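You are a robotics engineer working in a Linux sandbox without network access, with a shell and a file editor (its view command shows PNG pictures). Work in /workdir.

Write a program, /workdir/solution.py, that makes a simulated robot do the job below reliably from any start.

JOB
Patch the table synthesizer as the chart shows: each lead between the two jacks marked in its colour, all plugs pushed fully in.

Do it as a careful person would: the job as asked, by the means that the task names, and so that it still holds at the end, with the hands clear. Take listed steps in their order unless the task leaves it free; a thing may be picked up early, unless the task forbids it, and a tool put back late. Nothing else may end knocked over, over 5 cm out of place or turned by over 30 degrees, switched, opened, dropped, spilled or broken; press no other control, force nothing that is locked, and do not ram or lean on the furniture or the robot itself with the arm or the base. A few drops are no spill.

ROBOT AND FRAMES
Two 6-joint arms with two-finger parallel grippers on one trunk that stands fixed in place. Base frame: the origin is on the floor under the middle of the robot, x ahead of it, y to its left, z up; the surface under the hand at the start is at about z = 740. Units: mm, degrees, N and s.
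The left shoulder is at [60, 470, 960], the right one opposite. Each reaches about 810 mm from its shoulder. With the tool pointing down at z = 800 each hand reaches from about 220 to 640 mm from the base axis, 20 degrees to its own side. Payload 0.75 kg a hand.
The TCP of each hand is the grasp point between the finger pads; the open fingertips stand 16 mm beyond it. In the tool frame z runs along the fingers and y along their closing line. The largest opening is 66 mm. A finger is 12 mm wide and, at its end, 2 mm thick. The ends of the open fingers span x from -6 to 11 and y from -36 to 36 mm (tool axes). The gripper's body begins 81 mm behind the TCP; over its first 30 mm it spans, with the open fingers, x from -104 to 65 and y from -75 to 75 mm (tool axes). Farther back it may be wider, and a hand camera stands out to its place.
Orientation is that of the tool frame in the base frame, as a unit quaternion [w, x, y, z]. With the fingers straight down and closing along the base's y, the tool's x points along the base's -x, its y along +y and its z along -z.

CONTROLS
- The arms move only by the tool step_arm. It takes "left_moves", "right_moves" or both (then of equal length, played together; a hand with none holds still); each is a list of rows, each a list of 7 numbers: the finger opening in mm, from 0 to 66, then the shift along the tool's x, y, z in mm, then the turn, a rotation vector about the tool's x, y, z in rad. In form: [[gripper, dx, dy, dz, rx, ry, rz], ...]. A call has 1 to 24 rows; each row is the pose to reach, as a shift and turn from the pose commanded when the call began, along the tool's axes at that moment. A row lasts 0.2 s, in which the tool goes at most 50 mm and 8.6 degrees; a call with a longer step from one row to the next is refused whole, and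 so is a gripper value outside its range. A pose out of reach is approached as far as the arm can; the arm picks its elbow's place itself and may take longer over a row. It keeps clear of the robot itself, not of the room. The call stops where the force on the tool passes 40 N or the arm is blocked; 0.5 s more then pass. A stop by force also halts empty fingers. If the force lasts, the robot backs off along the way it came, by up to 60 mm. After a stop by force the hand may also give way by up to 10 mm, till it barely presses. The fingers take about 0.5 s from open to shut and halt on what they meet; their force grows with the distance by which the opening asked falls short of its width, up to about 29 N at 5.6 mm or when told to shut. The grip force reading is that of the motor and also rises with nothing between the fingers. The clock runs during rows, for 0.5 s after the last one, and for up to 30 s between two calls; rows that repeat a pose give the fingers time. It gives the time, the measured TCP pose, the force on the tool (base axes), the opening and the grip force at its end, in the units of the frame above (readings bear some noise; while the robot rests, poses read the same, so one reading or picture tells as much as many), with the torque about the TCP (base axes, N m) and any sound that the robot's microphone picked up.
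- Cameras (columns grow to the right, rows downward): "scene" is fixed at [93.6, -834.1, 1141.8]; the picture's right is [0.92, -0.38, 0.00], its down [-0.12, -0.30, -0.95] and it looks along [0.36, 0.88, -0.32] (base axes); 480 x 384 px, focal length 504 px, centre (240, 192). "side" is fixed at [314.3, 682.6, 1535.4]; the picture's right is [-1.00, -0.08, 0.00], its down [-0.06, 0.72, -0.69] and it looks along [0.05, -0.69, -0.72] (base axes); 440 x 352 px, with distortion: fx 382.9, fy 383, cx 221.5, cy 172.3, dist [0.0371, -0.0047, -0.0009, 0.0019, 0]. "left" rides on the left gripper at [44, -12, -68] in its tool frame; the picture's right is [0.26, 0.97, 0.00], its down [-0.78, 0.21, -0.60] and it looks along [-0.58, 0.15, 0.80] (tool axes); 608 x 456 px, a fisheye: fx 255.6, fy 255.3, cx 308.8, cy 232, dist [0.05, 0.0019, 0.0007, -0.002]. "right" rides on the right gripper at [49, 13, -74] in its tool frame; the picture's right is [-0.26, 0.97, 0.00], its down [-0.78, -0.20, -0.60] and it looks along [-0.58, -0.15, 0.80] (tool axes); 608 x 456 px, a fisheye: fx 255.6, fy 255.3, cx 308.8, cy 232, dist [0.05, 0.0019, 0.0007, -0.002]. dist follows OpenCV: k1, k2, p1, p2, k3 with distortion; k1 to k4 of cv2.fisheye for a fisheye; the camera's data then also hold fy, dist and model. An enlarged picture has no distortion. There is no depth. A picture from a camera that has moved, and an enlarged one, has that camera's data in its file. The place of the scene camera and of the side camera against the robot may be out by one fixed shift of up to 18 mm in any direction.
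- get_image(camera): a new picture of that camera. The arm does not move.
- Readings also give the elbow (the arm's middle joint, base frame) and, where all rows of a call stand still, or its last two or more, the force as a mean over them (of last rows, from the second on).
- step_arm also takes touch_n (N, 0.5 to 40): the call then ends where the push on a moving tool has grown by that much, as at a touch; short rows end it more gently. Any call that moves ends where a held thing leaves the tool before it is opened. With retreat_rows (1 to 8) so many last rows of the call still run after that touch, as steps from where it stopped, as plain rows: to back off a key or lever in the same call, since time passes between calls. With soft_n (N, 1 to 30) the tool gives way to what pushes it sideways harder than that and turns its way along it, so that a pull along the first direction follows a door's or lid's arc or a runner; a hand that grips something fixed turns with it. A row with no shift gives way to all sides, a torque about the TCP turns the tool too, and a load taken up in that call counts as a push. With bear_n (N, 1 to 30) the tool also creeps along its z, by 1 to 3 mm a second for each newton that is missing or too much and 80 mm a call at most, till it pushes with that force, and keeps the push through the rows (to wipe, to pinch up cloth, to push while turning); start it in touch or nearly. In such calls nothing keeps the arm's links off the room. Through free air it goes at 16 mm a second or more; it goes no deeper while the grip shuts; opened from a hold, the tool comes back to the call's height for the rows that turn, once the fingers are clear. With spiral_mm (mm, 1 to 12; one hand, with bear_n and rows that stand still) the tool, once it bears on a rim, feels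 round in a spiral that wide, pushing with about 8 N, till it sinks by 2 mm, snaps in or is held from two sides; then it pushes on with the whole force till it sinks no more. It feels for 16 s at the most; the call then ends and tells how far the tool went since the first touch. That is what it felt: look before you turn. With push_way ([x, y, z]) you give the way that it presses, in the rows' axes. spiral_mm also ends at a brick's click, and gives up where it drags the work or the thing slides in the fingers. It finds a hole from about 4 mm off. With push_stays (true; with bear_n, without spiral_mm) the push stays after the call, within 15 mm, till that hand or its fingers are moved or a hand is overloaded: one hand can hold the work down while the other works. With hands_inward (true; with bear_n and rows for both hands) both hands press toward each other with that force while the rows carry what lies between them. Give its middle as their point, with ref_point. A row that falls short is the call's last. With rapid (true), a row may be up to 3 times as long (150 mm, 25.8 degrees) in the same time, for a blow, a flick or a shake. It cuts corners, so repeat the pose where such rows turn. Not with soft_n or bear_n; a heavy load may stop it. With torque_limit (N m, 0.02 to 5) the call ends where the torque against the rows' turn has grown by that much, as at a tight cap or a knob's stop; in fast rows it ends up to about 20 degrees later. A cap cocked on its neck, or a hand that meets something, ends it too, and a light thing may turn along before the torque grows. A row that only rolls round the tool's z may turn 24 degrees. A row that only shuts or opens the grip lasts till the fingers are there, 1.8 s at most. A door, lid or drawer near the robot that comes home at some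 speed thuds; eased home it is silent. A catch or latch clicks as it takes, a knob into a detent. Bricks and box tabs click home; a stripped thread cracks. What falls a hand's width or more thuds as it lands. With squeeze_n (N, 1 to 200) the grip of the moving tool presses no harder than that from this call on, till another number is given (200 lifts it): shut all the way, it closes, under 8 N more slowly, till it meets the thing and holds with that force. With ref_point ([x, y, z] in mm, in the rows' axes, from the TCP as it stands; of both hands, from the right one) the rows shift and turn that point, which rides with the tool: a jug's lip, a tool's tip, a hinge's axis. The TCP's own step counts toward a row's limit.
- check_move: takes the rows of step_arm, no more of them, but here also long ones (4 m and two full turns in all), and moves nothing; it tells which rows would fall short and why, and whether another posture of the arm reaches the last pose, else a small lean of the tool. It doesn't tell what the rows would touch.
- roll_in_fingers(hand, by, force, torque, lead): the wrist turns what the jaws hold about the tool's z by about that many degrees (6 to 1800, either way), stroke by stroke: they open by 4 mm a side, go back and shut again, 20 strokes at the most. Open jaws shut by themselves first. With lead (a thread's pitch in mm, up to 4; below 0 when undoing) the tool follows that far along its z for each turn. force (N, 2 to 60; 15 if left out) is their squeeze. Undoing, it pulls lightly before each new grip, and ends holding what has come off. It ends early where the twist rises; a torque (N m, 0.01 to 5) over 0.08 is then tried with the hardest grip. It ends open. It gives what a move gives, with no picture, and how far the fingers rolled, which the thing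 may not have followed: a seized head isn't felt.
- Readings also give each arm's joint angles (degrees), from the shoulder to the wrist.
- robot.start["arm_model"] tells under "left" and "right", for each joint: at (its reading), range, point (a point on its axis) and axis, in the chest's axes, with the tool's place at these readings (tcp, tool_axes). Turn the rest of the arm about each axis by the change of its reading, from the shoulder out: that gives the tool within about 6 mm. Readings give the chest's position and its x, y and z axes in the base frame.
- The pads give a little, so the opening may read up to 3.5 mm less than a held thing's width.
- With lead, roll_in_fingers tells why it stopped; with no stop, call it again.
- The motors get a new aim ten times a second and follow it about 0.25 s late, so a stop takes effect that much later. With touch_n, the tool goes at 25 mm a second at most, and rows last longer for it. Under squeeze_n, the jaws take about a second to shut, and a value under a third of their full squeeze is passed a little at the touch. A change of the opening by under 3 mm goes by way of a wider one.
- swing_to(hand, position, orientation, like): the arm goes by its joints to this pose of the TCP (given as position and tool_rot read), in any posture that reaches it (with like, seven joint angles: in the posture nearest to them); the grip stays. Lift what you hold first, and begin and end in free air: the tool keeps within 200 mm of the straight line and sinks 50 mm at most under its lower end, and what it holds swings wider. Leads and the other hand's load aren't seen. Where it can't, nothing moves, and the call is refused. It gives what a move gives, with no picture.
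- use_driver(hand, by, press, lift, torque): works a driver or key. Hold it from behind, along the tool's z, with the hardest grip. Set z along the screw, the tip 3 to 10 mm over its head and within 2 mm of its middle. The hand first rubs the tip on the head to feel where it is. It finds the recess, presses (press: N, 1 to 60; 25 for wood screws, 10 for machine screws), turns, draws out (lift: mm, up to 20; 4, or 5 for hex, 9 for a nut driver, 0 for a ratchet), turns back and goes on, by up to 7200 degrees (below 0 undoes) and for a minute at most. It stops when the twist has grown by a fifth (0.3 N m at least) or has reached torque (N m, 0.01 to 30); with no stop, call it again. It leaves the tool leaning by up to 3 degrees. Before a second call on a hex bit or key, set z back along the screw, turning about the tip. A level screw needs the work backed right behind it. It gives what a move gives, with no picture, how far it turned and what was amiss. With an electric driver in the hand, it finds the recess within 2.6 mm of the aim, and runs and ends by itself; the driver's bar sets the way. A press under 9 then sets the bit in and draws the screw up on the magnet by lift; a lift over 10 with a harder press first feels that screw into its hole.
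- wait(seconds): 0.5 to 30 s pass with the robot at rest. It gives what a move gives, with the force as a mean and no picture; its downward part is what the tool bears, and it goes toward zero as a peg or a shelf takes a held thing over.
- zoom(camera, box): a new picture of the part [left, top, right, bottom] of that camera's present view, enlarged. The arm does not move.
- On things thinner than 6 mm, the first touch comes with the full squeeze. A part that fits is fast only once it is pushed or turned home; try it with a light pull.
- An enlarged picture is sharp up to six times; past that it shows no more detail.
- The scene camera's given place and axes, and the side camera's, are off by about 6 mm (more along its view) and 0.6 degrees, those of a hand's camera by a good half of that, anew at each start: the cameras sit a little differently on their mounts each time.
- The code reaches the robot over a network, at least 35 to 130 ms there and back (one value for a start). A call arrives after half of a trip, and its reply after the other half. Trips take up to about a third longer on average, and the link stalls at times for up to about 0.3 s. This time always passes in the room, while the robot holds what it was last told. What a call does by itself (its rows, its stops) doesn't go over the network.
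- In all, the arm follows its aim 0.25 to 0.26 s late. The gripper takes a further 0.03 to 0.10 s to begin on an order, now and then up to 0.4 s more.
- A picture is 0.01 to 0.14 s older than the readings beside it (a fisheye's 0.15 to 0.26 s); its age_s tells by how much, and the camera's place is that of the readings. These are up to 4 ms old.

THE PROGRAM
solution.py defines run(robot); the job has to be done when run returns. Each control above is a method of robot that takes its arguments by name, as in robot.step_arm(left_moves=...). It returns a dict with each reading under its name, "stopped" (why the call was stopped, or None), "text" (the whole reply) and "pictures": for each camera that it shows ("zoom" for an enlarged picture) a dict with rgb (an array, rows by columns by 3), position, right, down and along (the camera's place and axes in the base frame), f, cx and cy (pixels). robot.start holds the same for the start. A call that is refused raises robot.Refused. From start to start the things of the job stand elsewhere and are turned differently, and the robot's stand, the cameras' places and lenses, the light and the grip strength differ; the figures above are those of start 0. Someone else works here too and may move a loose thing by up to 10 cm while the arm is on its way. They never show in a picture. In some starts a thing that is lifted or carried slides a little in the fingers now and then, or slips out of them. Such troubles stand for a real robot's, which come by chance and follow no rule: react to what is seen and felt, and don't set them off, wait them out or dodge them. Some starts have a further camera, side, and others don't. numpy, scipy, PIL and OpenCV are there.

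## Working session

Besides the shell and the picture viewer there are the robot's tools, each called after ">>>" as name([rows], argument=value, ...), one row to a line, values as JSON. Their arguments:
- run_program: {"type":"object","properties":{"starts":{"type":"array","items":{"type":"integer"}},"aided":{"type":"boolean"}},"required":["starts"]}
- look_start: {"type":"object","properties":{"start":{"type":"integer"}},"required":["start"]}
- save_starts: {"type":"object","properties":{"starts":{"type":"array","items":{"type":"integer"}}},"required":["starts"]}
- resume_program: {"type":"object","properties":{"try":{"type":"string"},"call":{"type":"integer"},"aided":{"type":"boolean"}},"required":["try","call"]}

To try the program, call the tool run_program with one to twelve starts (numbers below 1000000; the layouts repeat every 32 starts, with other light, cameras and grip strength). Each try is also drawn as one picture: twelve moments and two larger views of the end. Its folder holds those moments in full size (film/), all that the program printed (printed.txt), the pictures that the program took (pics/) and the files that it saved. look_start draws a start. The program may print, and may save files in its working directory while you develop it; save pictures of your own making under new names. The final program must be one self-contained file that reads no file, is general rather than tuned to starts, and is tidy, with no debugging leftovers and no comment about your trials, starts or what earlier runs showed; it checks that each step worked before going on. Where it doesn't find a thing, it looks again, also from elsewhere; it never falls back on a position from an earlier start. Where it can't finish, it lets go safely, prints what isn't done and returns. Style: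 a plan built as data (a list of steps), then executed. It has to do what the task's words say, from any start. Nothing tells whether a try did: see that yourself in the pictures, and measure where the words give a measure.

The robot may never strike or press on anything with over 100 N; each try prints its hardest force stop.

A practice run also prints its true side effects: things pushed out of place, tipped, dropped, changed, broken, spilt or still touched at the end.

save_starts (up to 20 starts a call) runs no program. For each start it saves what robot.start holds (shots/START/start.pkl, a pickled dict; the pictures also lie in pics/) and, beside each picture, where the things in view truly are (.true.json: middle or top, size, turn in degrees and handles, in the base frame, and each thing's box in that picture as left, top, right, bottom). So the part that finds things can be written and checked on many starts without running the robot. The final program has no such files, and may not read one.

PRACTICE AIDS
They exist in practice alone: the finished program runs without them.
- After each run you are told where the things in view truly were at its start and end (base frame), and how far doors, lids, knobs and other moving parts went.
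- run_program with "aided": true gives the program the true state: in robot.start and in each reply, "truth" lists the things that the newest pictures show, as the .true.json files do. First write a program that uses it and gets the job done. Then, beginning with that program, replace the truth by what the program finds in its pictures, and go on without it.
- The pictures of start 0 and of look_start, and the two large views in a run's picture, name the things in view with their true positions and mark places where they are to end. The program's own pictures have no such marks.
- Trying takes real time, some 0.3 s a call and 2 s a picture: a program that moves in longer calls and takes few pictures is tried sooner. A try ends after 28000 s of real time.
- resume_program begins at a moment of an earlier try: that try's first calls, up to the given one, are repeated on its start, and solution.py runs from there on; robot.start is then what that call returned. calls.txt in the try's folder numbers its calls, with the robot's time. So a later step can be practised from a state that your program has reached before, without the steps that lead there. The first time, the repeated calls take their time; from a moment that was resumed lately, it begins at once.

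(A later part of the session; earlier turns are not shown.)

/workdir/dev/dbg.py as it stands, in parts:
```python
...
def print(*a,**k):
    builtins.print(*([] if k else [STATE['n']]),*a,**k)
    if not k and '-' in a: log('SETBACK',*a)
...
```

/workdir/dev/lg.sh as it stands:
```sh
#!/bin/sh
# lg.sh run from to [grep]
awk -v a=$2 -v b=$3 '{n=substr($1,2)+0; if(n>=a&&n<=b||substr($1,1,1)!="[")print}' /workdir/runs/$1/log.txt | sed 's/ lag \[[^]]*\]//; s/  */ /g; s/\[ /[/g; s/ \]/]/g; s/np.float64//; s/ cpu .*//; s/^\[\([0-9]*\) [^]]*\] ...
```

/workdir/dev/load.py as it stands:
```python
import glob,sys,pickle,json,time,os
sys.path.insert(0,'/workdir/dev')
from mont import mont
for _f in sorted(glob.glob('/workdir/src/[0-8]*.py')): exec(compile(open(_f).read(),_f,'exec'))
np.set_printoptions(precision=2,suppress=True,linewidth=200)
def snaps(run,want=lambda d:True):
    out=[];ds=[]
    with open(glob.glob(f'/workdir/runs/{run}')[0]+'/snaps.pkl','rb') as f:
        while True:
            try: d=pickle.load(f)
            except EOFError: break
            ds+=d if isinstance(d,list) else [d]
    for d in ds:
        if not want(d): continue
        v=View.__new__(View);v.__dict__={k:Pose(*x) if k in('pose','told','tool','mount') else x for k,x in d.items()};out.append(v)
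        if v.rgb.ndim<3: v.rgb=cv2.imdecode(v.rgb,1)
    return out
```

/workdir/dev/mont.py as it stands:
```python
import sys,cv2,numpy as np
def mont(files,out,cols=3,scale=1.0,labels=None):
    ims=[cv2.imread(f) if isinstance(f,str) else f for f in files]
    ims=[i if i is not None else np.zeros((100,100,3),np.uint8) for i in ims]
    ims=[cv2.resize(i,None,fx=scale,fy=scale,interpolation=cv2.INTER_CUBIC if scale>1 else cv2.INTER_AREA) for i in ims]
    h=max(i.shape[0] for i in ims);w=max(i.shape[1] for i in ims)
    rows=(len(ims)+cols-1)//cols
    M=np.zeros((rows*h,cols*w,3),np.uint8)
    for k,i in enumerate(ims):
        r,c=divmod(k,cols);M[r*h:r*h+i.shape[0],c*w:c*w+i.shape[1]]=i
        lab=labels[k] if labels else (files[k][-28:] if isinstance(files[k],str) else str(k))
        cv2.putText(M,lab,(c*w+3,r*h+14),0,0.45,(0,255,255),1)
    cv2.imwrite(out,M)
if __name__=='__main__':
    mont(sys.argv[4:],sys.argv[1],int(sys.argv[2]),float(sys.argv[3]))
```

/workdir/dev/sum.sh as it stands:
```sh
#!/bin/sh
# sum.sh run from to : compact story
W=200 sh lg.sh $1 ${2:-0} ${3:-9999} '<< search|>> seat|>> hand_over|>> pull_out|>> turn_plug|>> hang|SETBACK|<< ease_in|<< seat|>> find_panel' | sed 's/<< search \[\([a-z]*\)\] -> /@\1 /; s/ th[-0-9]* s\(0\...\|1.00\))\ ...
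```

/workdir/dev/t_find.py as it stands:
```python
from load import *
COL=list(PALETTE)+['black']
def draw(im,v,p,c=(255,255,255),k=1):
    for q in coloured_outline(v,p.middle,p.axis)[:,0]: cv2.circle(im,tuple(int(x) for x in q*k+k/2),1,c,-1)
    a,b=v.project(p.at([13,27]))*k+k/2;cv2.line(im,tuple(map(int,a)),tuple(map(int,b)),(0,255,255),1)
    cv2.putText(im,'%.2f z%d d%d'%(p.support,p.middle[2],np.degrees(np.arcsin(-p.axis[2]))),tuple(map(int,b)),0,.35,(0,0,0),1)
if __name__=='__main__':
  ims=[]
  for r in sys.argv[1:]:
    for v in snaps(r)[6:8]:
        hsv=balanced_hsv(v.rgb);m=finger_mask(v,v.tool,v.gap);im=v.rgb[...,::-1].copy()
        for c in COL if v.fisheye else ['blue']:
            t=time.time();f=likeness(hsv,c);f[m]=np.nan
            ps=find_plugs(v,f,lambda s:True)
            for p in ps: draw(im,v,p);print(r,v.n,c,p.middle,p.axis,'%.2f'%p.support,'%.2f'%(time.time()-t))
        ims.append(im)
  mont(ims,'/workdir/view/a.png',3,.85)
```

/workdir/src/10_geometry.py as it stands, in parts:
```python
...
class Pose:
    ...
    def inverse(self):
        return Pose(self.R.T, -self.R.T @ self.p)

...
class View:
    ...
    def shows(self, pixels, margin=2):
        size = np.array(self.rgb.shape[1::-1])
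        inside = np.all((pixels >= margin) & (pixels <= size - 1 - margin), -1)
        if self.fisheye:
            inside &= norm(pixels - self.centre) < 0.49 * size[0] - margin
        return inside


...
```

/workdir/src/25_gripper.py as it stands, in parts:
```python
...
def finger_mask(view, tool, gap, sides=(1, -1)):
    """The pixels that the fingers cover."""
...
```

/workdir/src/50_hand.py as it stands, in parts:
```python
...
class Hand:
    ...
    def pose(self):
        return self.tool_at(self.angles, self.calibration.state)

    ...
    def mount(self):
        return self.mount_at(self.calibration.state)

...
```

```bash
cd /workdir; cat src/60_bench.py src/50_hand.py src/32_held.py
```

```text
# ---------------------------------------------------------------- choosing poses

SLANT = 40  # the angle between the fingers and a plug that is ready to go in
SLANTS = (25, 50)  # the range of that angle that will do
BEHIND = 4  # how far the middle of a held plug is to lie behind the hinge
AJAR = 21  # the opening with which the fingers go round a plug
OVERHEAD = 150  # above the loops of the seated leads
CARRYING = 120  # the height at which a plug is carried over the panel
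HANGING = 270  # the height at which a lead hangs free of the table
SPAN = 225  # how far from a cheek a plug can sit while the other one stays on the table


def held_at(slant):
    axis = np.array([np.sin(np.radians(slant)), 0, np.cos(np.radians(slant))])
    return Plug(HINGE - BEHIND * axis, axis)


def upright(held, facing, point):
    """The tool's pose that stands the held plug upright with its tip at this point."""
    axes = tool_axes(facing, slant_of(held))
    return placed(turn(np.cross(axes @ held.axis, -UP)) @ axes, point, held.at(PIN))


def seated_in(jack):
    return Plug(JACKS[jack] + BODY * UP, -UP)


def hindrance(ends, jack):
    """How much a lead between these two jacks is in the way of a hand that reaches over it for a third."""
    xs, ys, _ = JACKS[sorted(ends, reverse=True)].T
    distance = JACKS[jack, 0] - np.interp(JACKS[jack, 1], ys, xs, np.inf, np.inf)
    return (1 + (JACKS[jack, 1] in ys)) * np.exp(-distance / 40) if distance > -8 else 0


def cheapest(options):
    """Of (cost, choice) pairs, the one of least cost; (inf, None) where none will do."""
    return min([(np.inf, None), *options], key=lambda option: option[0])


class Bench:
    """What stands where, and which poses of a hand keep clear of it."""

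    def __init__(self):
        self.chart = CHART_STAND
        self.seated = {}  # jack: colour
        self.loose = {}  # colour: plugs, as last seen
        self.veer = 0  # degrees by which to change the usual approach to a jack

    def crowding(self, hand, poses, gap, but=None):
        """How badly the hand would be hemmed in at each of these poses."""
        balls = hand_balls(gap, hand.mount)
        points = np.array([pose(balls[:, :3]) for pose in poses])
        margins = balls[:, 3] + np.clip((8 - balls[:, 2]) / 5, -2, 8)
        clearance = np.min([points[..., 2] - TABLE, outside(self.chart.inverse()(points), CHART_BOX),
                            *(outside(points, box) for box in CASE)], 0)
        cost = np.max(np.maximum(margins - clearance, 0), 1) ** 2
        rods = [(knob, UP, 5, 11, 0.5) for knob in KNOBS]
        rods += [(plug.at(-9), plug.axis, 18, RADIUS, 0.15) for plugs in self.loose.values() for plug in plugs
                 if plug.support > SURE and (but is None or norm(plug.middle - but.middle) > 9)]
        rods += [(JACKS[jack], UP, *shape) for jack in self.seated if but is None or norm(seated_in(jack).middle - but.middle) > 9
                 for shape in ((23, RADIUS + 1, 0.5), (36, 3, 0.1), (65, 6, 0.005))]
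        for foot, way, length, radius, weight in rods:
            if norm(foot - points[:, 0]).min() < 150:
                offsets = points - foot
                distance = norm(offsets - np.clip(offsets @ way, 0, length)[..., None] * way) - radius
                cost += weight * np.max(np.maximum(np.maximum(margins, 3) - distance, 0), 1) ** 2
        return cost

    def best_of(self, hand, options, gap, but=None):
        """Of (cost, pose, choice) triples, the cost and choice of the best one within reach."""
        options = [(cost + hand.strain(pose), pose, choice) for cost, pose, choice in options]
        options = [option for option in options if np.isfinite(option[0])]
        crowding = self.crowding(hand, [option[1] for option in options], gap, but) if options else []
        return cheapest((cost + more, choice) for (cost, _, choice), more in zip(options, crowding))

    @staticmethod
    def roughly(hand, point, facing, lean, on_tool=GRIP):
        """An easy pose that brings a point of the tool to this point, turned about as asked; None if there is none."""
        options = [((turned ** 2 + 2 * leaned ** 2 + 2 * sway ** 2) / 300,
                    placed(tool_axes(facing + turned, lean + leaned, sway), np.array(point, float), on_tool))
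                   for turned in (-50, -20, 0, 20, 50) for leaned in (-24, -12, 0, 12, 24, 40) for sway in (-24, -12, 0, 12, 24)]
        return cheapest((cost + hand.strain(pose), pose) for cost, pose in options)[1]

    def grasp(self, hand, plug):
        """The cost and the pose of the best grip on a plug, with its pin on the camera's side."""
        tips = np.array([(x, y, 16) for x in (-1.5, 8.2) for y in (-8, 8)])
        options = []
        for tilt in range(0, 66, 8):
            for way in np.linspace(0, 360, 1 + tilt // 2, endpoint=False):
                fingers = heading(way) * np.sin(np.radians(tilt)) - UP * np.cos(np.radians(tilt))
                slant, across = angle_between(fingers, plug.axis), unit(np.cross(fingers, plug.axis))
                if not SLANT - 6 < slant < (115 if tilt < 50 else SLANTS[1]):
                    continue
                axes = np.column_stack([np.cross(across, fingers), across, fingers])
                roll = abs(hand.angles_for(Pose(axes, plug.middle))[5] - hand.angles[5])
                for skewed, aside in ((0, 0), (0, -2.5), (0, 2.5), (-0.17, 0), (0.17, 0)):
                    pose = placed(axes @ about_z(skewed), plug.middle + aside * across, held_at(slant).middle)
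                    ground = min(ground_under(plug.middle), plug.middle[2] - RADIUS)
                    back = max(ground + 0.5 - pose(tips)[:, 2].min(), 0) / -fingers[2]
                    cost = (tilt / 22) ** 2 + back ** 2 + abs(aside) / 6 + 10 * abs(skewed) + 2.5 * (slant > SLANT + 6)
                    pose = pose.shifted(-back * fingers)
                    if back < 3.5:
                        options.append((cost + roll / 2, pose, pose))
        return self.best_of(hand, options, AJAR, plug)

    def facing(self, hand, held, jack, anchor=None):
        """The cost and the facing with which the hand best seats the held plug in this jack."""
        def cost(facing):
            behind = 0 if anchor is None else max(angle_between(heading(facing), JACKS[anchor] - JACKS[jack]) - 100, 0)
            return ((facing + (15 + self.veer) * hand.side) / 50) ** 2 + (behind / 50) ** 2

        bottom = JACKS[jack] - (PIN - BODY) * UP
        return self.best_of(hand, [(cost(facing), upright(held, facing, bottom), facing)
                                   for facing in range(-120, 121, 6)], AJAR - 3, seated_in(jack))

    def ledge(self, hand, anchor):
        """The best place on the synthesizer's edge for turning the held plug, and the facing there."""
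        places = [([FRONT, y, 0], 0) for y in range(-126, 127, 14)]
        places += [([x, FLANK * hand.side, CASE[1, 1, 2]], -90 * hand.side) for x in range(-48, 113, 16)]
        options = []
        for edge, facing in places:
            cost = norm(hand.pose.p - edge) / 30
            cost += sum(3 * (norm(JACKS[jack] - edge - 25 * heading(facing)) < 20) for jack in self.seated)
            if anchor is not None:
                cost += max(norm(JACKS[anchor] - edge) - 180, 0) / 8
            pose = placed(tool_axes(facing, 20), edge - 14 * heading(facing) - 25 * UP)
            options.append((cost, pose, (np.array(edge), facing)))
        return self.best_of(hand, options, 12)[1]

    def resting_place(self, hand, anchor):
        """A pose in which the hand can lay the held plug on the table."""
        places = [(0, [x, (FLANK + 60) * hand.side, TABLE + 25]) for x in (0, 50)]
        places += [(15, [FRONT - 35, y, TABLE + 25]) for y in range(-150, 151, 50)]
        options = []
        for cost, place in places:
            if anchor is not None:
                cost += abs(norm(JACKS[anchor] - place) - 170) / 8
            pose = placed(tool_axes(0, 10), place)
            options.append((cost, pose, pose))
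        return self.best_of(hand, options, AJAR)[1]

def tool_axes(facing, lean=0.0, sway=0.0):
    """Fingers down and the camera looking toward `facing`; a lean points the fingers that way too."""
    axes = about_z(np.radians(facing)) @ turn([np.radians(sway), 0, 0]) @ about_y(-np.radians(lean))
    return axes * [-1, 1, -1]


def placed(axes, point, on_tool=GRIP):
    """The tool's pose that brings a point of the tool to a point of the room."""
    return Pose(axes, point - axes @ on_tool)


def raised(pose, height):
    return pose.shifted(UP * max(height - pose(GRIP)[2], 0))


class Hand:
    """One arm with its gripper and camera. Poses are true ones, in the panel's frame."""

    def __init__(self, robot, name, calibration):
        self.robot, self.name, self.calibration = robot, name, calibration
        self.side = 1 if name == "left" else -1
        first = 4 if name == "left" else 16
        self.offsets, self.mount_error = slice(first, first + 6), slice(first + 6, first + 12)
        self.linkage = Linkage(robot.start["arm_model"][name], robot.start["chest position"])
        self.note(robot.start)
        self.aim, self.opening, self.heard = self.reading, 66.0, set()
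        self.lens = View(robot.start["pictures"][name])
        self.told_mount = self.reading.inverse() @ self.lens.told

    def __str__(self):
        return self.name

    def note(self, reply):
        self.reply = reply
        axes = Rotation.from_quat(np.roll(reply[self.name + "_tool_rot"], -1)).as_matrix()
        self.reading = Pose(axes, reply[self.name + "_position"])
        self.angles = self.linkage.joints(self.reading)
        self.gap, self.force = reply[self.name + "_finger_gap"], reply[self.name + "_wrist_force"]

    def holds_plug(self):
        return self.opening == 0 and 9 < self.gap < 12.8

    def tool_at(self, angles, state):
        return Calibration.panel(state).inverse() @ self.linkage.tool(angles + state[self.offsets])

    def mount_at(self, state):
        return self.told_mount.nudged(state[self.mount_error])

    @property
    def pose(self):
        return self.tool_at(self.angles, self.calibration.state)

    @property
    def mount(self):
        return self.mount_at(self.calibration.state)

    def angles_for(self, pose):
        state = self.calibration.state
        return self.linkage.joints(Calibration.panel(state) @ pose) - state[self.offsets]

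    def strain(self, pose):
        """A cost for the arm's posture at this pose; infinite where it is out of reach."""
        q = self.angles_for(pose)
        low, high = self.linkage.limits.T
        ease = np.degrees(min(3 * min(*(q - low), *(high - q)) - 0.1, q[2] - 0.42, q[4] - 0.25, 1.6 - abs(q[3])))
        return max(12 - ease, 0) ** 2 / 25 if ease > 0 else np.inf

    def way_through(self, goals, pace):
        """Joint angles along straight lines through the goals, one set for each row."""
        way, here = [], self.angles
        for goal in goals:
            there = self.angles_for(goal)
            start, end = self.linkage.tool(here).p, self.linkage.tool(there).p
            turns = [self.linkage.tool(q).R for q in np.linspace(here, there, 5)]
            swing = sum(norm(turn_vector(a.T @ b)) for a, b in zip(turns, turns[1:]))
            count = int(max(norm(end - start) / pace, swing / 0.135)) + 1
            for part in np.arange(1, count) / count:
                axes = self.linkage.tool(here + (there - here) * part).R
                angles = self.linkage.joints(Pose(axes, start + (end - start) * part))
                way.append(np.clip(angles, *(self.linkage.limits + [0.02, -0.02]).T))
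            way.append(there)
            here = there
        return way

    def move(self, *goals, opening=None, pace=42, rest=0, push=None, **options):
        """Goes through the goals, aiming each joint ahead by its lag. Tells whether it got there unhindered.

        Moves that may end in touch with something give the force with which to push on it.
        """
        self.opening = self.opening if opening is None else opening
        force = Calibration.panel(self.calibration.state).R @ (np.zeros(3) if push is None else push)
        aims, last, trend = [self.aim], self.angles, np.full(6, 0.5)
        for angles in self.way_through(goals, pace):
            trend, last = np.clip(trend + (angles - last) / 0.003, 0, 1), angles
            backward, forward = self.linkage.lags(angles)
            aim = self.linkage.tool(angles + backward + trend * (forward - backward) + self.linkage.give(angles, force))
            previous, twist = aims[-1], aims[-1].twist_to(aim)
            count = int(max(norm(twist[:3]) / 49, norm(twist[3:]) / 0.148)) + 1
            aims += [previous.nudged(twist * (i + 1) / count) for i in range(count)]
        unhindered = self.play(aims[1:] + aims[-1:] * rest or aims, options)
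        trusted = [1, trend[1] > 0.9, 1, 1, 1, 1]
        miss = self.linkage.tool(last).twist_to(self.linkage.tool(last + (self.angles - last) * trusted))
        if unhindered and goals and push is None and norm(miss[:3]) < 15:
            self.aim = self.aim.nudged(0.4 * miss)
        held_back = norm(self.linkage.tool(last).p - self.reading.p) > 20 and norm(self.force) > 12
        return unhindered and not held_back

    def creep(self, *goals):
        """Goes through the goals in short moves, so that it soon notices if it is held back."""
        return all(self.move(self.tool_at(angles, self.calibration.state)) for angles in self.way_through(goals, 25))

    def play(self, aims, options):
        while aims:
            steps = [self.aim.inverse() @ aim for aim in aims[:20]]
            rows = [[float(v) for v in (self.opening, *step.p, *turn_vector(step.R))] for step in steps]
            self.note(self.robot.step_arm(**{self.name + "_moves": rows}, **options))
            self.aim, aims = aims[len(rows) - 1], aims[len(rows):]
            self.heard |= {sound for sound in ("snap", "pop") if sound in self.reply["text"]}
            if self.reply["stopped"] or "out of reach" in self.reply["text"]:
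                self.aim = self.reading
                return False
        return True

    def picture(self, around=None, size=180):
        """A picture from the hand's camera, enlarged round a point if one is given."""
        self.lens.pose = self.pose @ self.mount
        if around is None:
            return View(self.robot.get_image(camera=self.name)["pictures"][self.name], self.lens.pose)
        limit = np.array(self.lens.rgb.shape[1::-1]) - size
        corner = np.clip(self.lens.project(around) - np.divide(size, 2), 0, limit)
        box = [int(v) for v in (*corner, *(corner + size))]
        return View(self.robot.zoom(camera=self.name, box=box)["pictures"]["zoom"], self.lens.pose)

    def hidden(self, view):
        """The pixels of a picture just taken that show the fingers or the lens's rim."""
        mask = finger_mask(view, view.pose @ self.mount.inverse(), self.gap)
        return mask | ~view.shows(np.stack(np.indices(mask.shape)[::-1], -1))

    def take_bearings(self, view, jacks, shifts):
        """Corrects the view's pose and the calibration by these jacks. Tells whether it could.

        Of the distances by which the synthesizer may have shifted, it takes the least that suits the picture.
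        """
        def expectation(shift):
            self.calibration.covariance = known
            self.calibration.allow_shift(shift)
            return self.calibration.expect(lambda state: guess.twist_to(self.tool_at(self.angles, state) @ self.mount_at(state)),
                                           [0.7, 0.7, 1.2, 0.003, 0.003, 0.003])

        guess, known = view.pose, self.calibration.covariance
        seen = identify_jacks(view, expectation(max(shifts))[1], jacks)
        for shift in shifts if seen else ():
            (rough, points, bearings), (slopes, before) = seen, expectation(shift)
            pose, after, _ = fit_camera(rough, guess, np.linalg.inv(before), points, bearings, 0.001, 8)
            change, misfits = guess.twist_to(pose), norm(bearings - bearing_model(pose, points)[0])
            if np.quantile(misfits, 0.3, method="lower") < 0.003 and change @ np.linalg.solve(before, change) < 14 + shift:
                self.calibration.learn(slopes, before, change, after)
                view.pose = pose
                return True
        self.calibration.covariance = known
        return False

    def sight_fingertips(self):
        """How clearly the fingertips' outline shows, and where the point between them lies in the camera's axes."""
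        view, mount = self.picture(self.pose(GRIP), 220), self.mount
        view.pose = mount
        grey = cv2.GaussianBlur(cv2.cvtColor(view.rgb, cv2.COLOR_RGB2GRAY).astype(np.float32), (0, 0), 1)
        field = -np.minimum(grey / (0.7 * np.percentile(grey, 90)), 1)
        points = np.concatenate([np.linspace(*edge, 14)[1:-1] for edge in FINGER_EDGES]) + [0, self.gap / 2, 0]
        runs = np.repeat(FINGER_EDGES[:, 1] - FINGER_EDGES[:, 0], 12, 0)
        points, runs = np.r_[points, points * [1, -1, 1]], np.r_[runs, runs * [-1, 1, -1]]
        pairs = np.stack([points, points + unit(np.cross(points - mount.p, runs))], 1)
        shifts = np.mgrid[-8:9:1.3, -8:9:1.3, -21:22:3].reshape(3, -1).T @ mount.R.T
        best = shifts[np.argmax(contrast(field, view.project(pairs[::2] + shifts[:, None, None]), 1.2))]
        shift = fit_outline(lambda by: view.project(pairs + by), field, best, [3, 3, 3], (2, 1, 1, 0.5))
        return contrast(field, view.project(pairs + shift), 0.4), mount.inverse()(GRIP + shift)

    def learn_mount(self, grip):
        """Takes in where the camera sees the point between the fingertips."""
        slopes, before = self.calibration.expect(lambda state: self.mount_at(state).inverse()(GRIP), np.full(3, 0.25))
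        self.calibration.learn(slopes, before, grip - self.mount.inverse()(GRIP), np.zeros((3, 3)))


def sharpness(view, pairs, tolerance):
    """How clearly the picture has an edge within so many mm of each outline, from 0 to 1."""
    points, outward = pairs[..., 0, :], (pairs[..., 1, :] - pairs[..., 0, :]) * tolerance
    image = cv2.GaussianBlur(np.sqrt(np.float32(view.rgb) / 255), (0, 0), 0.7 * np.median(norm(outward[0])))
    change = norm(sample(image, points + outward) - sample(image, points - outward))
    return np.mean(change / (change + 0.1), -1)


def plug_by_edges(view, field, guesses):
    """The loose plug, near one of these, that suits the picture's edges best; None unless the field fills it."""
    def score(values, tolerance):
        sunk = np.maximum(TABLE + RADIUS - 1.5 - values[:, 2], 0)
        return sharpness(view, fine_outline(view, *plug_of(values)), tolerance) - unrest(*plug_of(values)) - 0.03 * sunk

    means = [[*plug.middle, np.arctan2(plug.axis[1], plug.axis[0]), -np.arcsin(plug.axis[2])] for plug in guesses]
    starts = np.concatenate([scatter(mean, np.array([3, 3, 5, 0.15, 0.3]), 2000) for mean in means])
    values, support = evolve(score, starts, np.geomspace(1.2, 0.15, 13), 600)
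    plug = Plug(*plug_of(values), support)
    inside = sample(field, view.project(plug.at(np.linspace(-10, 10, 60)) + scatter(np.zeros(3), 2.5, 60)))
    return plug if np.nan_to_num(inside, nan=0.5).mean() > 0.5 else None


def slant_of(held):
    return np.degrees(np.arctan2(held.axis[0], held.axis[2]))


def find_held_plug(view, mount, expected, doubt):
    """The plug between the fingers, in tool axes, if it lies within about `doubt` degrees of the one expected."""
    view = copy.copy(view)
    view.pose = mount
    slant = np.radians(slant_of(expected))
    off, _, along = (expected.middle - HINGE) @ about_y(slant)
    mean = np.array([along, off, 0, slant, 0])
    spread = np.array([min(0.3 * doubt, 5), min(0.2 * doubt, 2), 0.4, np.radians(doubt), 0.02])

    def unpack(values):
        along, off, aside, angle, wobble = np.moveaxis(values, -1, 0)
        sin, cos = np.sin(angle), np.cos(angle)
        middle = HINGE + np.stack([along * sin + off * cos, aside, along * cos - off * sin], -1)
        return middle, np.stack([sin, wobble, cos], -1)

    def score(guesses, tolerance):
        oddness = norm((guesses - mean) / spread) ** 2
        return sharpness(view, fine_outline(view, *unpack(guesses)), tolerance) - 0.002 * oddness

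    values, support = evolve(score, scatter(mean, spread, 3000), np.geomspace(0.6, 0.1, 11), 500)
    return Plug(*unpack(values), support)
```

```bash
cd /workdir/dev; sh sum.sh 026_start31 | cut -c1-170 | head -120; cat fld.py
```

```text
0 FINDPANEL 19 FINDPANEL
44 @red [r, [-57 -248 -47] [0.22 0.97 -0.13] 0.90 turn hang 64 seat8r th40 T OK
81 @red [r, [90 -193 -31] [0.17 -0.48 -0.86] 0.80 90 RELAY T 103 pull1l 114 seat0l th38 T OK
129 @yellow [l, [-147 148 -48] [0.04 -1. -0.05] 0.85 turn hang 149 seat1l th41 T OK
195 @yellow None 195 pull1l hang 213 seat1l th45 T OK
252 @yellow None 252 pull1l hang 271 seat1l th45 T OK 284 SETBACK patch yellow - one end is still loose
303 @yellow [l, [67 228 -42] [-0.46 0.76 -0.46] 0.57 turn 319 seat12l th40 T OK
373 @pink None 373 SETBACK patch pink - no loose plug was found within reach
419 @pink None 419 SETBACK patch pink - no loose plug was found within reach
456 @pink [l, [179 241 -33] [0.4 0.47 -0.78] 0.56 460 SETBACK patch pink - the plug is not where it was seen
508 @pink None 508 SETBACK patch pink - no loose plug was found within reach
542 @pink [l, [178 242 -33] [0.4 0.47 -0.79] 0.58 546 SETBACK patch pink - the plug is not where it was seen
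580 @pink [l, [179 241 -33] [0.39 0.47 -0.79] 0.58 584 SETBACK patch pink - the plug is not where it was seen
591 @green [r, [-144 -223 -47] [0.32 0.93 -0.17] 0.92 turn hang 612 seat9r th42 T OK
629 @green [r, [61 -191 -32] [0.21 -0.5 -0.84] 0.84 639 seat6r th48 T OK
658 @blue [l, [-157 198 -48] [-0.71 -0.7 -0.08] 0.91 turn hang 678 seat11l th40 T OK
695 @blue [l, [28 234 -41] [0.54 0.68 -0.5] 0.88 turn 712 seat16l th40 T OK
730 @purple [r, [141 -227 -48] [-0.44 0.89 0.07] 0.93 turn hang 749 seat17r th41 T OK
765 @purple [r, [63 -231 -38] [-0.31 -0.74 -0.6] 0.88 774 seat7r th42 T OK
825 @black [l, [90 251 -47] [-0.04 -0.99 0.13] 0.67 turn 841 RELAY hang T 855 pull15r hang 870 seat20r th40 T OK
886 @black [r, [58 -228 -47] [-0.81 -0.57 0.13] 0.93 turn 901 seat19r th42 T OK
919 @orange [r, [19 -270 -48] [-0.16 0.99 0.05] 0.92 turn hang 938 seat21r th38 T OK
954 @orange [r, [75 -212 -36] [-0.47 -0.59 -0.66] 0.91 turn 971 seat15r th39 T OK
1033 @pink [l, [179 242 -33] [0.4 0.48 -0.78] 0.57 1037 SETBACK patch pink - the plug is not where it was seen
1072 @pink [l, [179 242 -33] [0.39 0.48 -0.78] 0.57 1076 SETBACK patch pink - the plug is not where it was seen
1107 @pink [l, [179 242 -33] [0.39 0.48 -0.78] 0.58 1111 SETBACK patch pink - the plug is not where it was seen
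1156 @pink [l, [178 245 -36] [0.48 0.57 -0.67] 0.66 1160 SETBACK patch pink - the plug is not where it was seen
1207 @pink [l, [179 246 -36] [0.48 0.56 -0.68] 0.62 1211 SETBACK patch pink - the plug is not where it was seen 
# fld.py run colour n... : picture and colour field with spots
from load import *
run,c=sys.argv[1:3];ns=list(map(int,sys.argv[3:]));ims=[];labs=[]
for v in snaps(run,lambda d:d['n'] in ns):
    hid=finger_mask(v,v.pose@v.mount.inverse(),v.gap)|~v.shows(np.stack(np.indices(v.rgb.shape[:2])[::-1],-1))
    f=colour_fields(v,hid,[c])[c];g=cv2.cvtColor(np.uint8(np.nan_to_num(f,nan=.3)*255),cv2.COLOR_GRAY2BGR)
    for s,p,_ in spot_plugs(v,f,lambda p:-230<p[0]<320 and abs(p[1])<520):
        u=tuple(int(x) for x in v.project(p));cv2.circle(g,u,9,(0,0,255),1);cv2.putText(g,'%.2f'%s,u,0,.4,(0,255,0))
    ims+=[v.rgb[...,::-1].copy(),g];labs+=[str(v.n)]*2
mont(ims,'/workdir/view/a.png',2 if len(ns)<3 else 4,1.2 if len(ns)<3 else .8,labs)
```

```bash
cd /workdir/dev; W=200 sh lg.sh 026_start31 325 376 | head -70; cat load.py; cat show.py
```

```text
325 << held_plug [l, Plug([8.6 -0.2 13.1] [0.64 0. 0.77] th40 s0.60)] -> Plug([8.6 -0.1 13.8] [0.65 0. 0.76] th40 s0.54)
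326 l move [50.6 -26.9 34.6] err [0.2 1.2 -1.1] [0.3 0.1 -0.] F [6.1, -9.1, -2.0] gap 10.6 32.9 strain 0.0 {'pace': 3}
327 l move [50.2 -27.5 31.4] err [-0.2 0.6 -0.3] [0.3 0.2 0.1] F [-3.4, 6.3, 3.4] gap 10.6 32.6 strain 0.0 {'pace': 3, 'push': array([-0., -0., -2.])}
328 l move [50.5 -28.2 30.1] err [0.1 -0.1 -0.3] [0.1 -0.1 -0.1] F [3.7, -4.9, 1.7] gap 10.6 32.8 strain 0.0 {'pace': 3, 'push': array([0.55, -1.2 , -2.74])}
328 << ease_in [l, Plug([8.6 -0.1 13.8] [0.65 0. 0.76] th40 s0.54), -6, [48. -28. 0.]] -> True
329 TEXT heard: snap
329 l move [49.6 -28.4 18.6] err [-1. -0.3 -0.2] [0.4 -0.6 -0.2] F [2.2, -3.3, 10.6] gap 10.6 33.1 strain 0.0 {'pace': 3, 'push': array([0, 0, -10])}
330 l move [49.7 -28.2 19.4] err [0. 0.1 0.8] [-0. -0.3 -0.] F [1.1, -3.3, 0.6] gap 10.6 33.5 strain 0.0 {'push': array([0., 0., 0.])}
331 l move [51.4 -25.9 19.] err [0. 0. 0.] [0. 0. 0.] F [3.6, -2.6, -1.1] gap 20.4 0.1 strain 0.0 {'opening': 21}
332 l move [-8.6 -20.2 116.8] err [-1.1 -0. 0.] [-0.2 -0.1 0.3] F [1.1, 0.1, -2.5] gap 20.6 0.0 strain 0.0 {'pace': 25}
332 << seat [l, Plug([8.6 -0.2 13.1] [0.64 0. 0.77] th40 s0.60), 12, yellow] -> None
332 << plug_in [yellow] -> None
333 >> plug_in [pink]
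333 >> search [pink]
334 l move [35.4 431. 169.6] err [0.9 -1.3 -1.6] [-0.9 0.4 -0.3] F [-5.2, -0.2, -1.0] gap 65.7 0.1 strain 0.0 {'rest': 1, 'opening': 66}
336 << close_up [l, [156.78 431.47 -49.5], pink] -> [[], ,]
337 << close_up [l, [180.38 369.19 -49.5], pink] -> [[], ,]
338 l move [34.1 291.3 140.9] err [-0.6 0. -0.5] [-0.4 0. -0.4] F [1.5, -0.1, 1.9] gap 65.7 0.0 strain 0.0 {'rest': 1, 'opening': 66}
340 l move [123.7 214.5 179.9] err [0. 0. -0.8] [-0.1 0.2 0.4] F [-4.4, 2.5, -1.1] gap 65.7 0.1 strain 0.0 {'rest': 1, 'opening': 66}
341 l bearings True [0.4 -0.2 0.3] [-0.02 -0. -0.05] (0.5, 1.5) panel [451. 2.1 794.4] 1.42
342 << close_up [l, [146.42 420.94 -49.5], pink] -> [[], ,]
343 << close_up [l, [143.35 397.19 -49.5], pink] -> [[], ,]
344 << close_up [l, [156.12 428.34 -49.5], pink] -> [[], ,]
345 << close_up [l, [180.91 409.95 -49.5], pink] -> [[], ,]
346 l move [36.3 228.9 137.9] err [0.9 0.9 -0.5] [0. -0.2 -0.2] F [0.4, 0.1, 1.3] gap 65.7 0.1 strain 0.0 {'rest': 1, 'opening': 66}
348 l move [-87.2 209.1 140.3] err [-0.1 -0.2 -1.9] [0.3 0.1 -0.3] F [1.6, -0.1, 1.9] gap 65.7 0.0 strain 0.0 {'rest': 1, 'opening': 66}
350 << close_up [l, [142.02 400.78 -49.5], pink] -> [[], ,]
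351 << close_up [l, [148.45 425.84 -49.5], pink] -> [[], ,]
352 l move [23.9 85.9 181.3] err [0.6 0.5 2.] [0.2 -0.1 -0.1] F [-5.8, 6.9, -2.2] gap 65.7 0.1 strain 0.0 {'rest': 1, 'opening': 66}
353 l bearings True [-0.4 -0.2 0.1] [-0.07 0.01 0.08] (0.5, 1.5) panel [451.2 2.2 794.4] 1.38
354 l move [-117.5 107.3 128.9] err [0.5 1.7 -9.5] [1. 0.2 -0.2] F [1.4, -3.2, 0.9] gap 65.7 0.1 strain 0.0 {'rest': 1, 'opening': 66}
355 l bearings True [-0.3 -0.5 0.1] [-0.03 -0.1 0.12] (0.5, 1.5) panel [451.4 2.4 794.4] 1.31
356 l move [-106.1 447.7 184.6] err [-2. -1.7 0.] [-1.1 0.1 0.4] F [0.9, -0.4, -3.0] gap 65.7 0.1 strain 0.0 {'rest': 1}
357 r move [26.9 -85. 179.4] err [1.9 -0.4 0.4] [-0.1 -0.2 0.] F [-5.7, -5.8, -1.5] gap 65.9 0.0 strain 0.0 {'rest': 1, 'opening': 66}
358 r bearings True [-0.4 0.4 0.5] [0.1 -0. -0.04] (0.5, 1.5) panel [451.6 2.2 794.4] 1.34
359 << close_up [r, [180.22 407.08 -49.5], pink] -> [[], ,]
360 << close_up [r, [182.92 352.78 -49.5], pink] -> [[], ,]
361 r move [-115.5 -107.8 133.1] err [0.8 -3.1 -5.1] [-0.7 -0.2 0.2] F [1.7, 1.6, 1.0] gap 65.9 0.1 strain 0.0 {'rest': 1, 'opening': 66}
362 r bearings True [0. 0.3 -0.8] [-0.01 -0. -0.05] (0.5, 1.5) panel [451.5 2. 794.4] 1.36
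363 r move [124.7 -213. 183.5] err [-0.1 -0.1 2.9] [0.6 0.3 0.] F [-6.3, -1.4, -2.1] gap 65.9 0.2 strain 0.0 {'rest': 1, 'opening': 66}
364 r bearings True [-0. 0.5 0.7] [0.12 0.02 -0.04] (0.5, 1.5) panel [451.4 1.7 794.4] 1.36
365 << close_up [r, [188.89 264.28 -49.5], pink] -> [[Plug([178.9 241.1 -33.7] [0.39 0.48 -0.78] th154 s0.55)], ,]
366 r move [35.7 -225. 138.2] err [1. 1.2 -0.] [0.3 0.1 -0.1] F [0.5, 0.4, 1.6] gap 65.9 0.0 strain 0.0 {'rest': 1, 'opening': 66}
368 r move [-87.2 -206.5 138.2] err [-0.9 1.2 -3.4] [-0.3 0.1 0.2] F [0.3, -0.6, 1.7] gap 65.9 0.1 strain 0.0 {'rest': 1, 'opening': 66}
370 r move [36.2 -291.9 142.1] err [0.9 1. 1.5] [0.3 0. -0.2] F [0.7, 1.1, 1.8] gap 65.9 0.0 strain 0.0 {'rest': 1, 'opening': 66}
372 r move [32.7 -434.2 168.4] err [-2.7 -0.2 -2.] [0.5 0.1 -0.] F [2.8, 0.6, -0.5] gap 65.9 0.1 strain 0.0 {'rest': 1, 'opening': 66}
373 << search [pink] -> None
373 SETBACK patch pink - no loose plug was found within reach
374 >> recover [pink]
375 r move [33.5 -433.2 167.8] err [0.8 0.9 -0.6] [0.3 -0.2 0.1] F [3.5, -0.3, 1.1] gap 65.9 0.1 strain 0.0 
376 r move [32.8 -435.1 170.6] err [0.1 -1. 2.2] [0.3 0.1 -0.4] F [5.0, 0.5, 1.0] gap 65.9 0.1 strain 0.0 
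376 << recover [pink] -> None
376 >> plug_in [pink]
376 >> search [pink]
import glob,sys,pickle,json,time,os
sys.path.insert(0,'/workdir/dev')
from mont import mont
for _f in sorted(glob.glob('/workdir/src/[0-8]*.py')): exec(compile(open(_f).read(),_f,'exec'))
np.set_printoptions(precision=2,suppress=True,linewidth=200)
def snaps(run,want=lambda d:True):
    out=[];ds=[]
    with open(glob.glob(f'/workdir/runs/{run}')[0]+'/snaps.pkl','rb') as f:
        while True:
            try: d=pickle.load(f)
            except EOFError: break
            ds+=d if isinstance(d,list) else [d]
    for d in ds:
        if not want(d): continue
        v=View.__new__(View);v.__dict__={k:Pose(*x) if k in('pose','told','tool','mount') else x for k,x in d.items()};out.append(v)
        if v.rgb.ndim<3: v.rgb=cv2.imdecode(v.rgb,1)
    return out
# show.py run n1 n2 ... : pictures with overlays
from load import *
from t_find import draw
def render(v):
    im=np.ascontiguousarray(v.rgb[...,::-1])
    for J in JACKS:
        q=v.project(J+np.array([6.3*heading(a) for a in range(0,360,45)]+[[0,0,0]]))
        if not v.fisheye:
            for u in q: cv2.circle(im,tuple(int(round(x)) for x in u),1,(0,255,0),-1)
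        else: cv2.circle(im,tuple(int(round(x)) for x in q[-1]),1,(0,255,0),-1)
    if v.by=='held_plug':
        p=find_held_plug(v,v.mount,held_at(42),14);w=copy.copy(v);w.pose=v.mount
        for q in fine_outline(w,p.middle,p.axis)[:,0]: cv2.circle(im,tuple(int(round(x)) for x in q),1,(255,255,0),-1)
        t=v.tool(p.at(PIN));cv2.drawMarker(im,tuple(int(x) for x in v.project(t*[1,1,0])),(255,0,255),0,8)
        cv2.putText(im,'tip %s th%.0f s%.2f'%(t.round(1),slant_of(p),p.support),(5,40),0,.6,(0,255,255),2)
    if v.by in('plugs_near','close_up') and v.tag:
        f=colour_fields(v,finger_mask(v,v.tool,v.gap),[v.tag])[v.tag]
        for p in find_plugs(v,f,lambda s:True,v.tag=="black"): draw(im,v,p)
    return im
if __name__=='__main__':
    ims=[];labs=[];run=None
    for a in sys.argv[1:]:
        if 'start' in a: run=a;continue
        lo,hi=(list(map(int,a.split('-')))*2)[:2] if '-' in a else (int(a),)*2
        for v in snaps(run,lambda d:lo<=d['n']<=hi): ims.append(render(v));labs.append('%s %d %s %s'%(run[4:],v.n,v.by,v.tag))
    c=2 if len(ims)<=4 else 3 if len(ims)<=9 else 4
    mont(ims,'/workdir/view/a.png',c,{2:1,3:.75,4:.6}[c],labs)
```

```bash
cd /workdir/dev; python3 fld.py 026_start31 pink 335 339; python3 - <<'E'
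from load import *
for v in snaps('026_start31',lambda d:d['n']<25 or 160<d['n']<200): print(v.n,v.by,v.tag,v.rgb.shape,end=' | ')
E
```

```text
3 look None (456, 608, 3) | 5 look None (456, 608, 3) | 6 sight_fingertips None (608, 608, 3) | 8 look None (456, 608, 3) | 9 sight_fingertips None (608, 608, 3) | 11 look None (456, 608, 3) | 12 sight_fingertips None (608, 608, 3) | 14 look None (456, 608, 3) | 15 sight_fingertips None (608, 608, 3) | 17 look None (456, 608, 3) | 18 survey None (608, 608, 3) | 19 survey None (608, 608, 3) | 22 look None (456, 608, 3) | 24 look None (456, 608, 3) | 164 look yellow (456, 608, 3) | 165 close_up yellow (608, 608, 3) | 166 close_up yellow (608, 608, 3) | 169 look yellow (456, 608, 3) | 171 look yellow (456, 608, 3) | 172 close_up yellow (608, 608, 3) | 173 close_up yellow (608, 608, 3) | 175 look yellow (456, 608, 3) | 176 close_up yellow (608, 608, 3) | 177 close_up yellow (608, 608, 3) | 179 look yellow (456, 608, 3) | 180 close_up yellow (608, 608, 3) | 181 close_up yellow (608, 608, 3) | 182 close_up yellow (608, 608, 3) | 184 look yellow (456, 608, 3) | 185 close_up yellow (608, 608, 3) | 186 close_up yellow (608, 608, 3) | 189 look yellow (456, 608, 3) | 190 close_up yellow (608, 608, 3) | 191 close_up yellow (608, 608, 3) | 192 close_up yellow (608, 608, 3) | 193 close_up yellow (608, 608, 3) | 195 look yellow (456, 608, 3) | 198 check_bearings yellow (456, 608, 3) | 
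```

View /workdir/view/a.png

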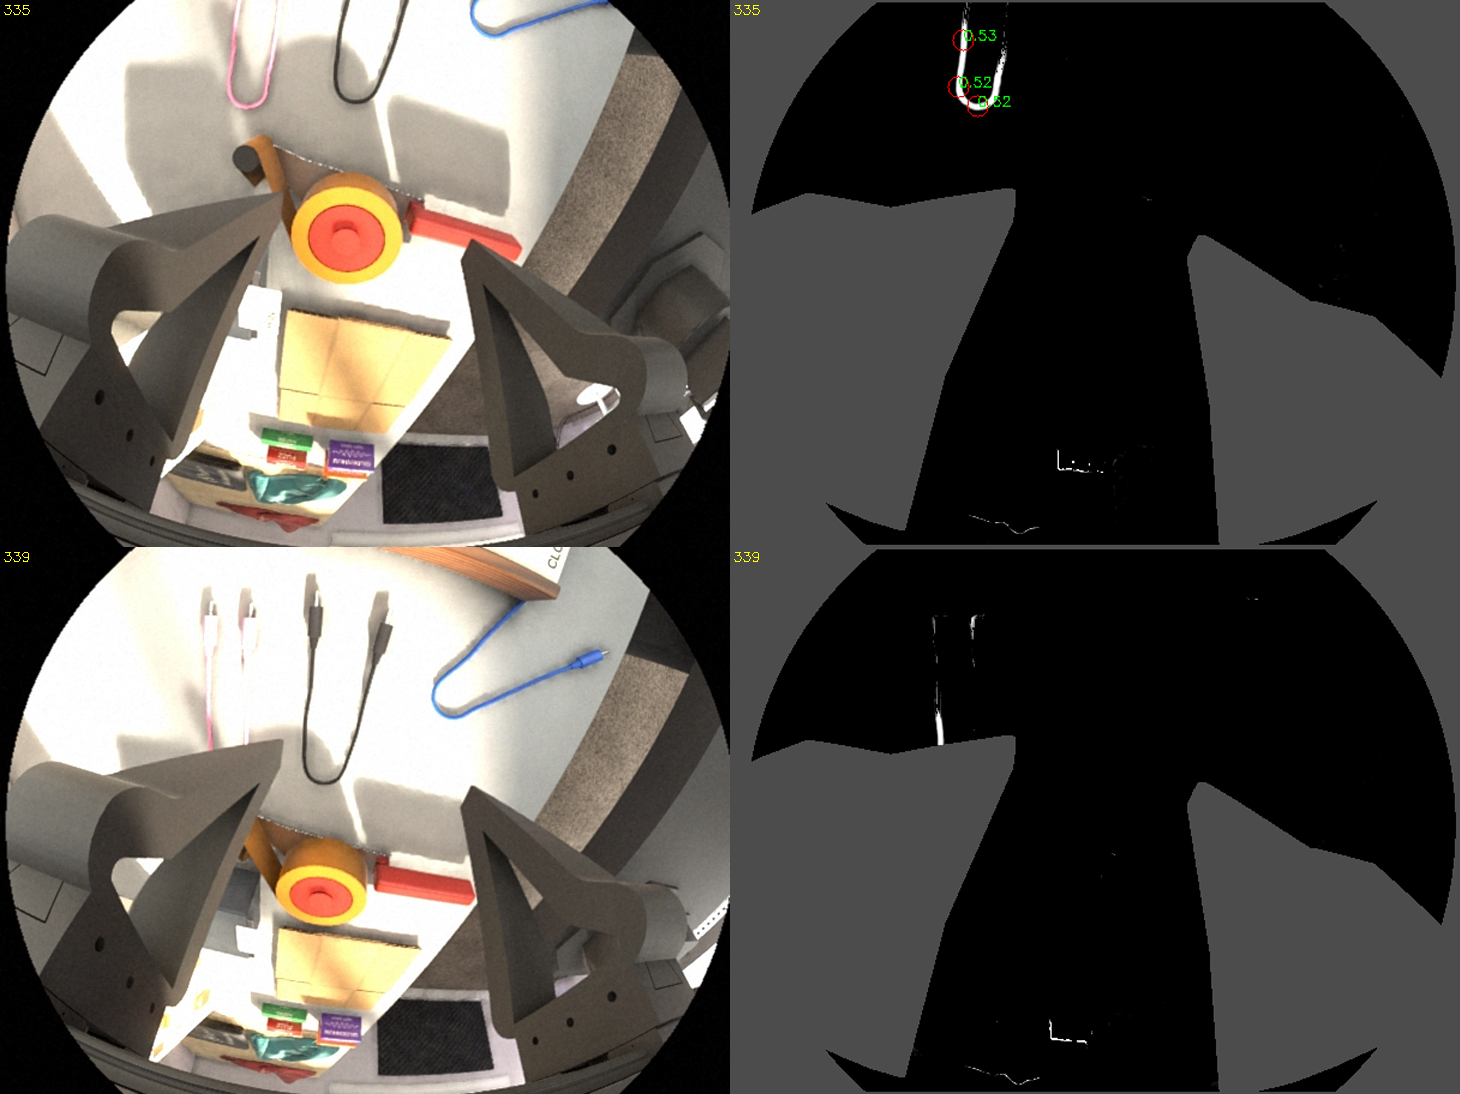

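```bash
cd /workdir/dev; python3 - <<'E'
from load import *
ims=[];labs=[]
for v in snaps('026_start31',lambda d:d['n'] in (17,19,341,347,349,353,365,458,459,460,544,545,546,1158,1159,1160)): ims.append(v.rgb[...,::-1].copy());labs.append('%d %s'%(v.n,v.by))
mont(ims,'/workdir/view/a.png',4,.62,labs)
E
```

```text
(no output)
```

View /workdir/view/a.png

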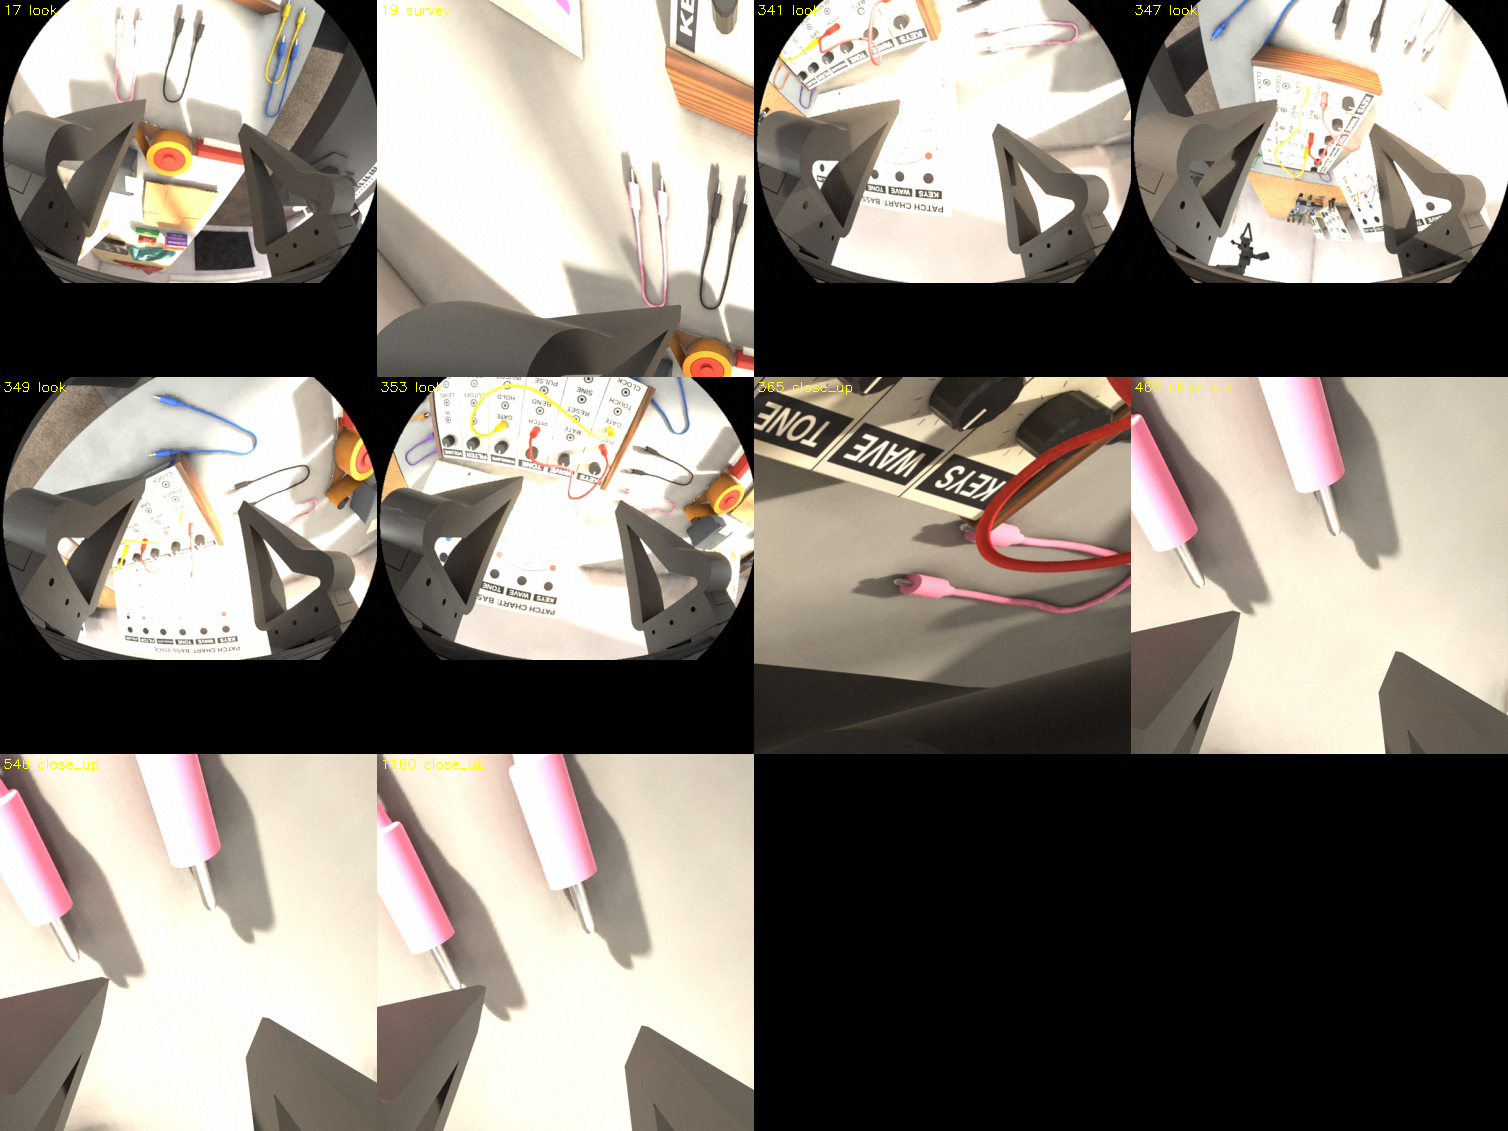

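```bash
cd /workdir/dev; python3 fld.py 026_start31 pink 19 460 546 1160; python3 - <<'E'
from load import *
for run in ['026_start31','026_start235','026_start259','026_start226','026_start8']:
  o=[]
  for v in snaps(run,lambda d:d['n']<45 and d['by'] in('survey','look')):
    m=v.shows(np.stack(np.indices(v.rgb.shape[:2])[::-1],-1))&~finger_mask(v,v.pose@v.mount.inverse(),v.gap)
    o.append('%d%s %d/%.2f'%(v.n,v.by[0],v.rgb.mean(),(v.rgb.min(2)[m]>245).mean()))
  print(run,' | '.join(o))
E
```

```text
026_start31 3l 155/0.44 | 5l 150/0.39 | 8l 157/0.54 | 11l 164/0.65 | 14l 150/0.49 | 17l 135/0.30 | 18s 152/0.00 | 19s 200/0.44 | 22l 110/0.06 | 24l 111/0.05 | 27l 118/0.08 | 30l 123/0.10 | 33l 98/0.04 | 36l 88/0.00 | 37s 77/0.00 | 38s 87/0.00 | 40l 114/0.07 | 43l 103/0.07
026_start235 3l 130/0.14 | 5l 116/0.11 | 8l 137/0.26 | 11l 135/0.21 | 14l 112/0.07 | 17l 84/0.00 | 18s 103/0.00 | 19s 118/0.00 | 22l 119/0.01 | 24l 112/0.00 | 27l 105/0.00 | 30l 110/0.00 | 33l 112/0.00 | 36l 102/0.00 | 37s 124/0.00 | 38s 117/0.00 | 40l 118/0.00 | 43l 108/0.00
026_start259 3l 127/0.03 | 5l 113/0.00 | 8l 121/0.00 | 11l 110/0.00 | 14l 118/0.00 | 17l 83/0.00 | 18s 130/0.00 | 19s 113/0.00 | 22l 135/0.13 | 24l 118/0.00 | 27l 112/0.00 | 30l 132/0.01 | 33l 116/0.00 | 36l 94/0.00 | 37s 132/0.00 | 38s 130/0.00 | 41l 120/0.00 | 44l 105/0.00
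026_start226 3l 103/0.00 | 5l 89/0.00 | 8l 95/0.00 | 11l 103/0.00 | 14l 89/0.00 | 17l 66/0.00 | 18s 95/0.00 | 19s 90/0.00 | 22l 103/0.00 | 24l 95/0.00 | 27l 91/0.00 | 30l 104/0.00 | 33l 94/0.00 | 36l 75/0.00 | 37s 92/0.00 | 38s 78/0.00 | 40l 84/0.00 | 43l 69/0.00
026_start8 3l 101/0.00 | 5l 101/0.00 | 8l 109/0.00 | 11l 117/0.00 | 14l 103/0.00 | 17l 76/0.00 | 18s 79/0.00 | 19s 102/0.00 | 22l 110/0.00 | 24l 97/0.00 | 27l 111/0.00 | 30l 114/0.00 | 33l 108/0.00 | 36l 91/0.00 | 37s 97/0.00 | 38s 111/0.00 | 40l 118/0.00 | 43l 104/0.00
```

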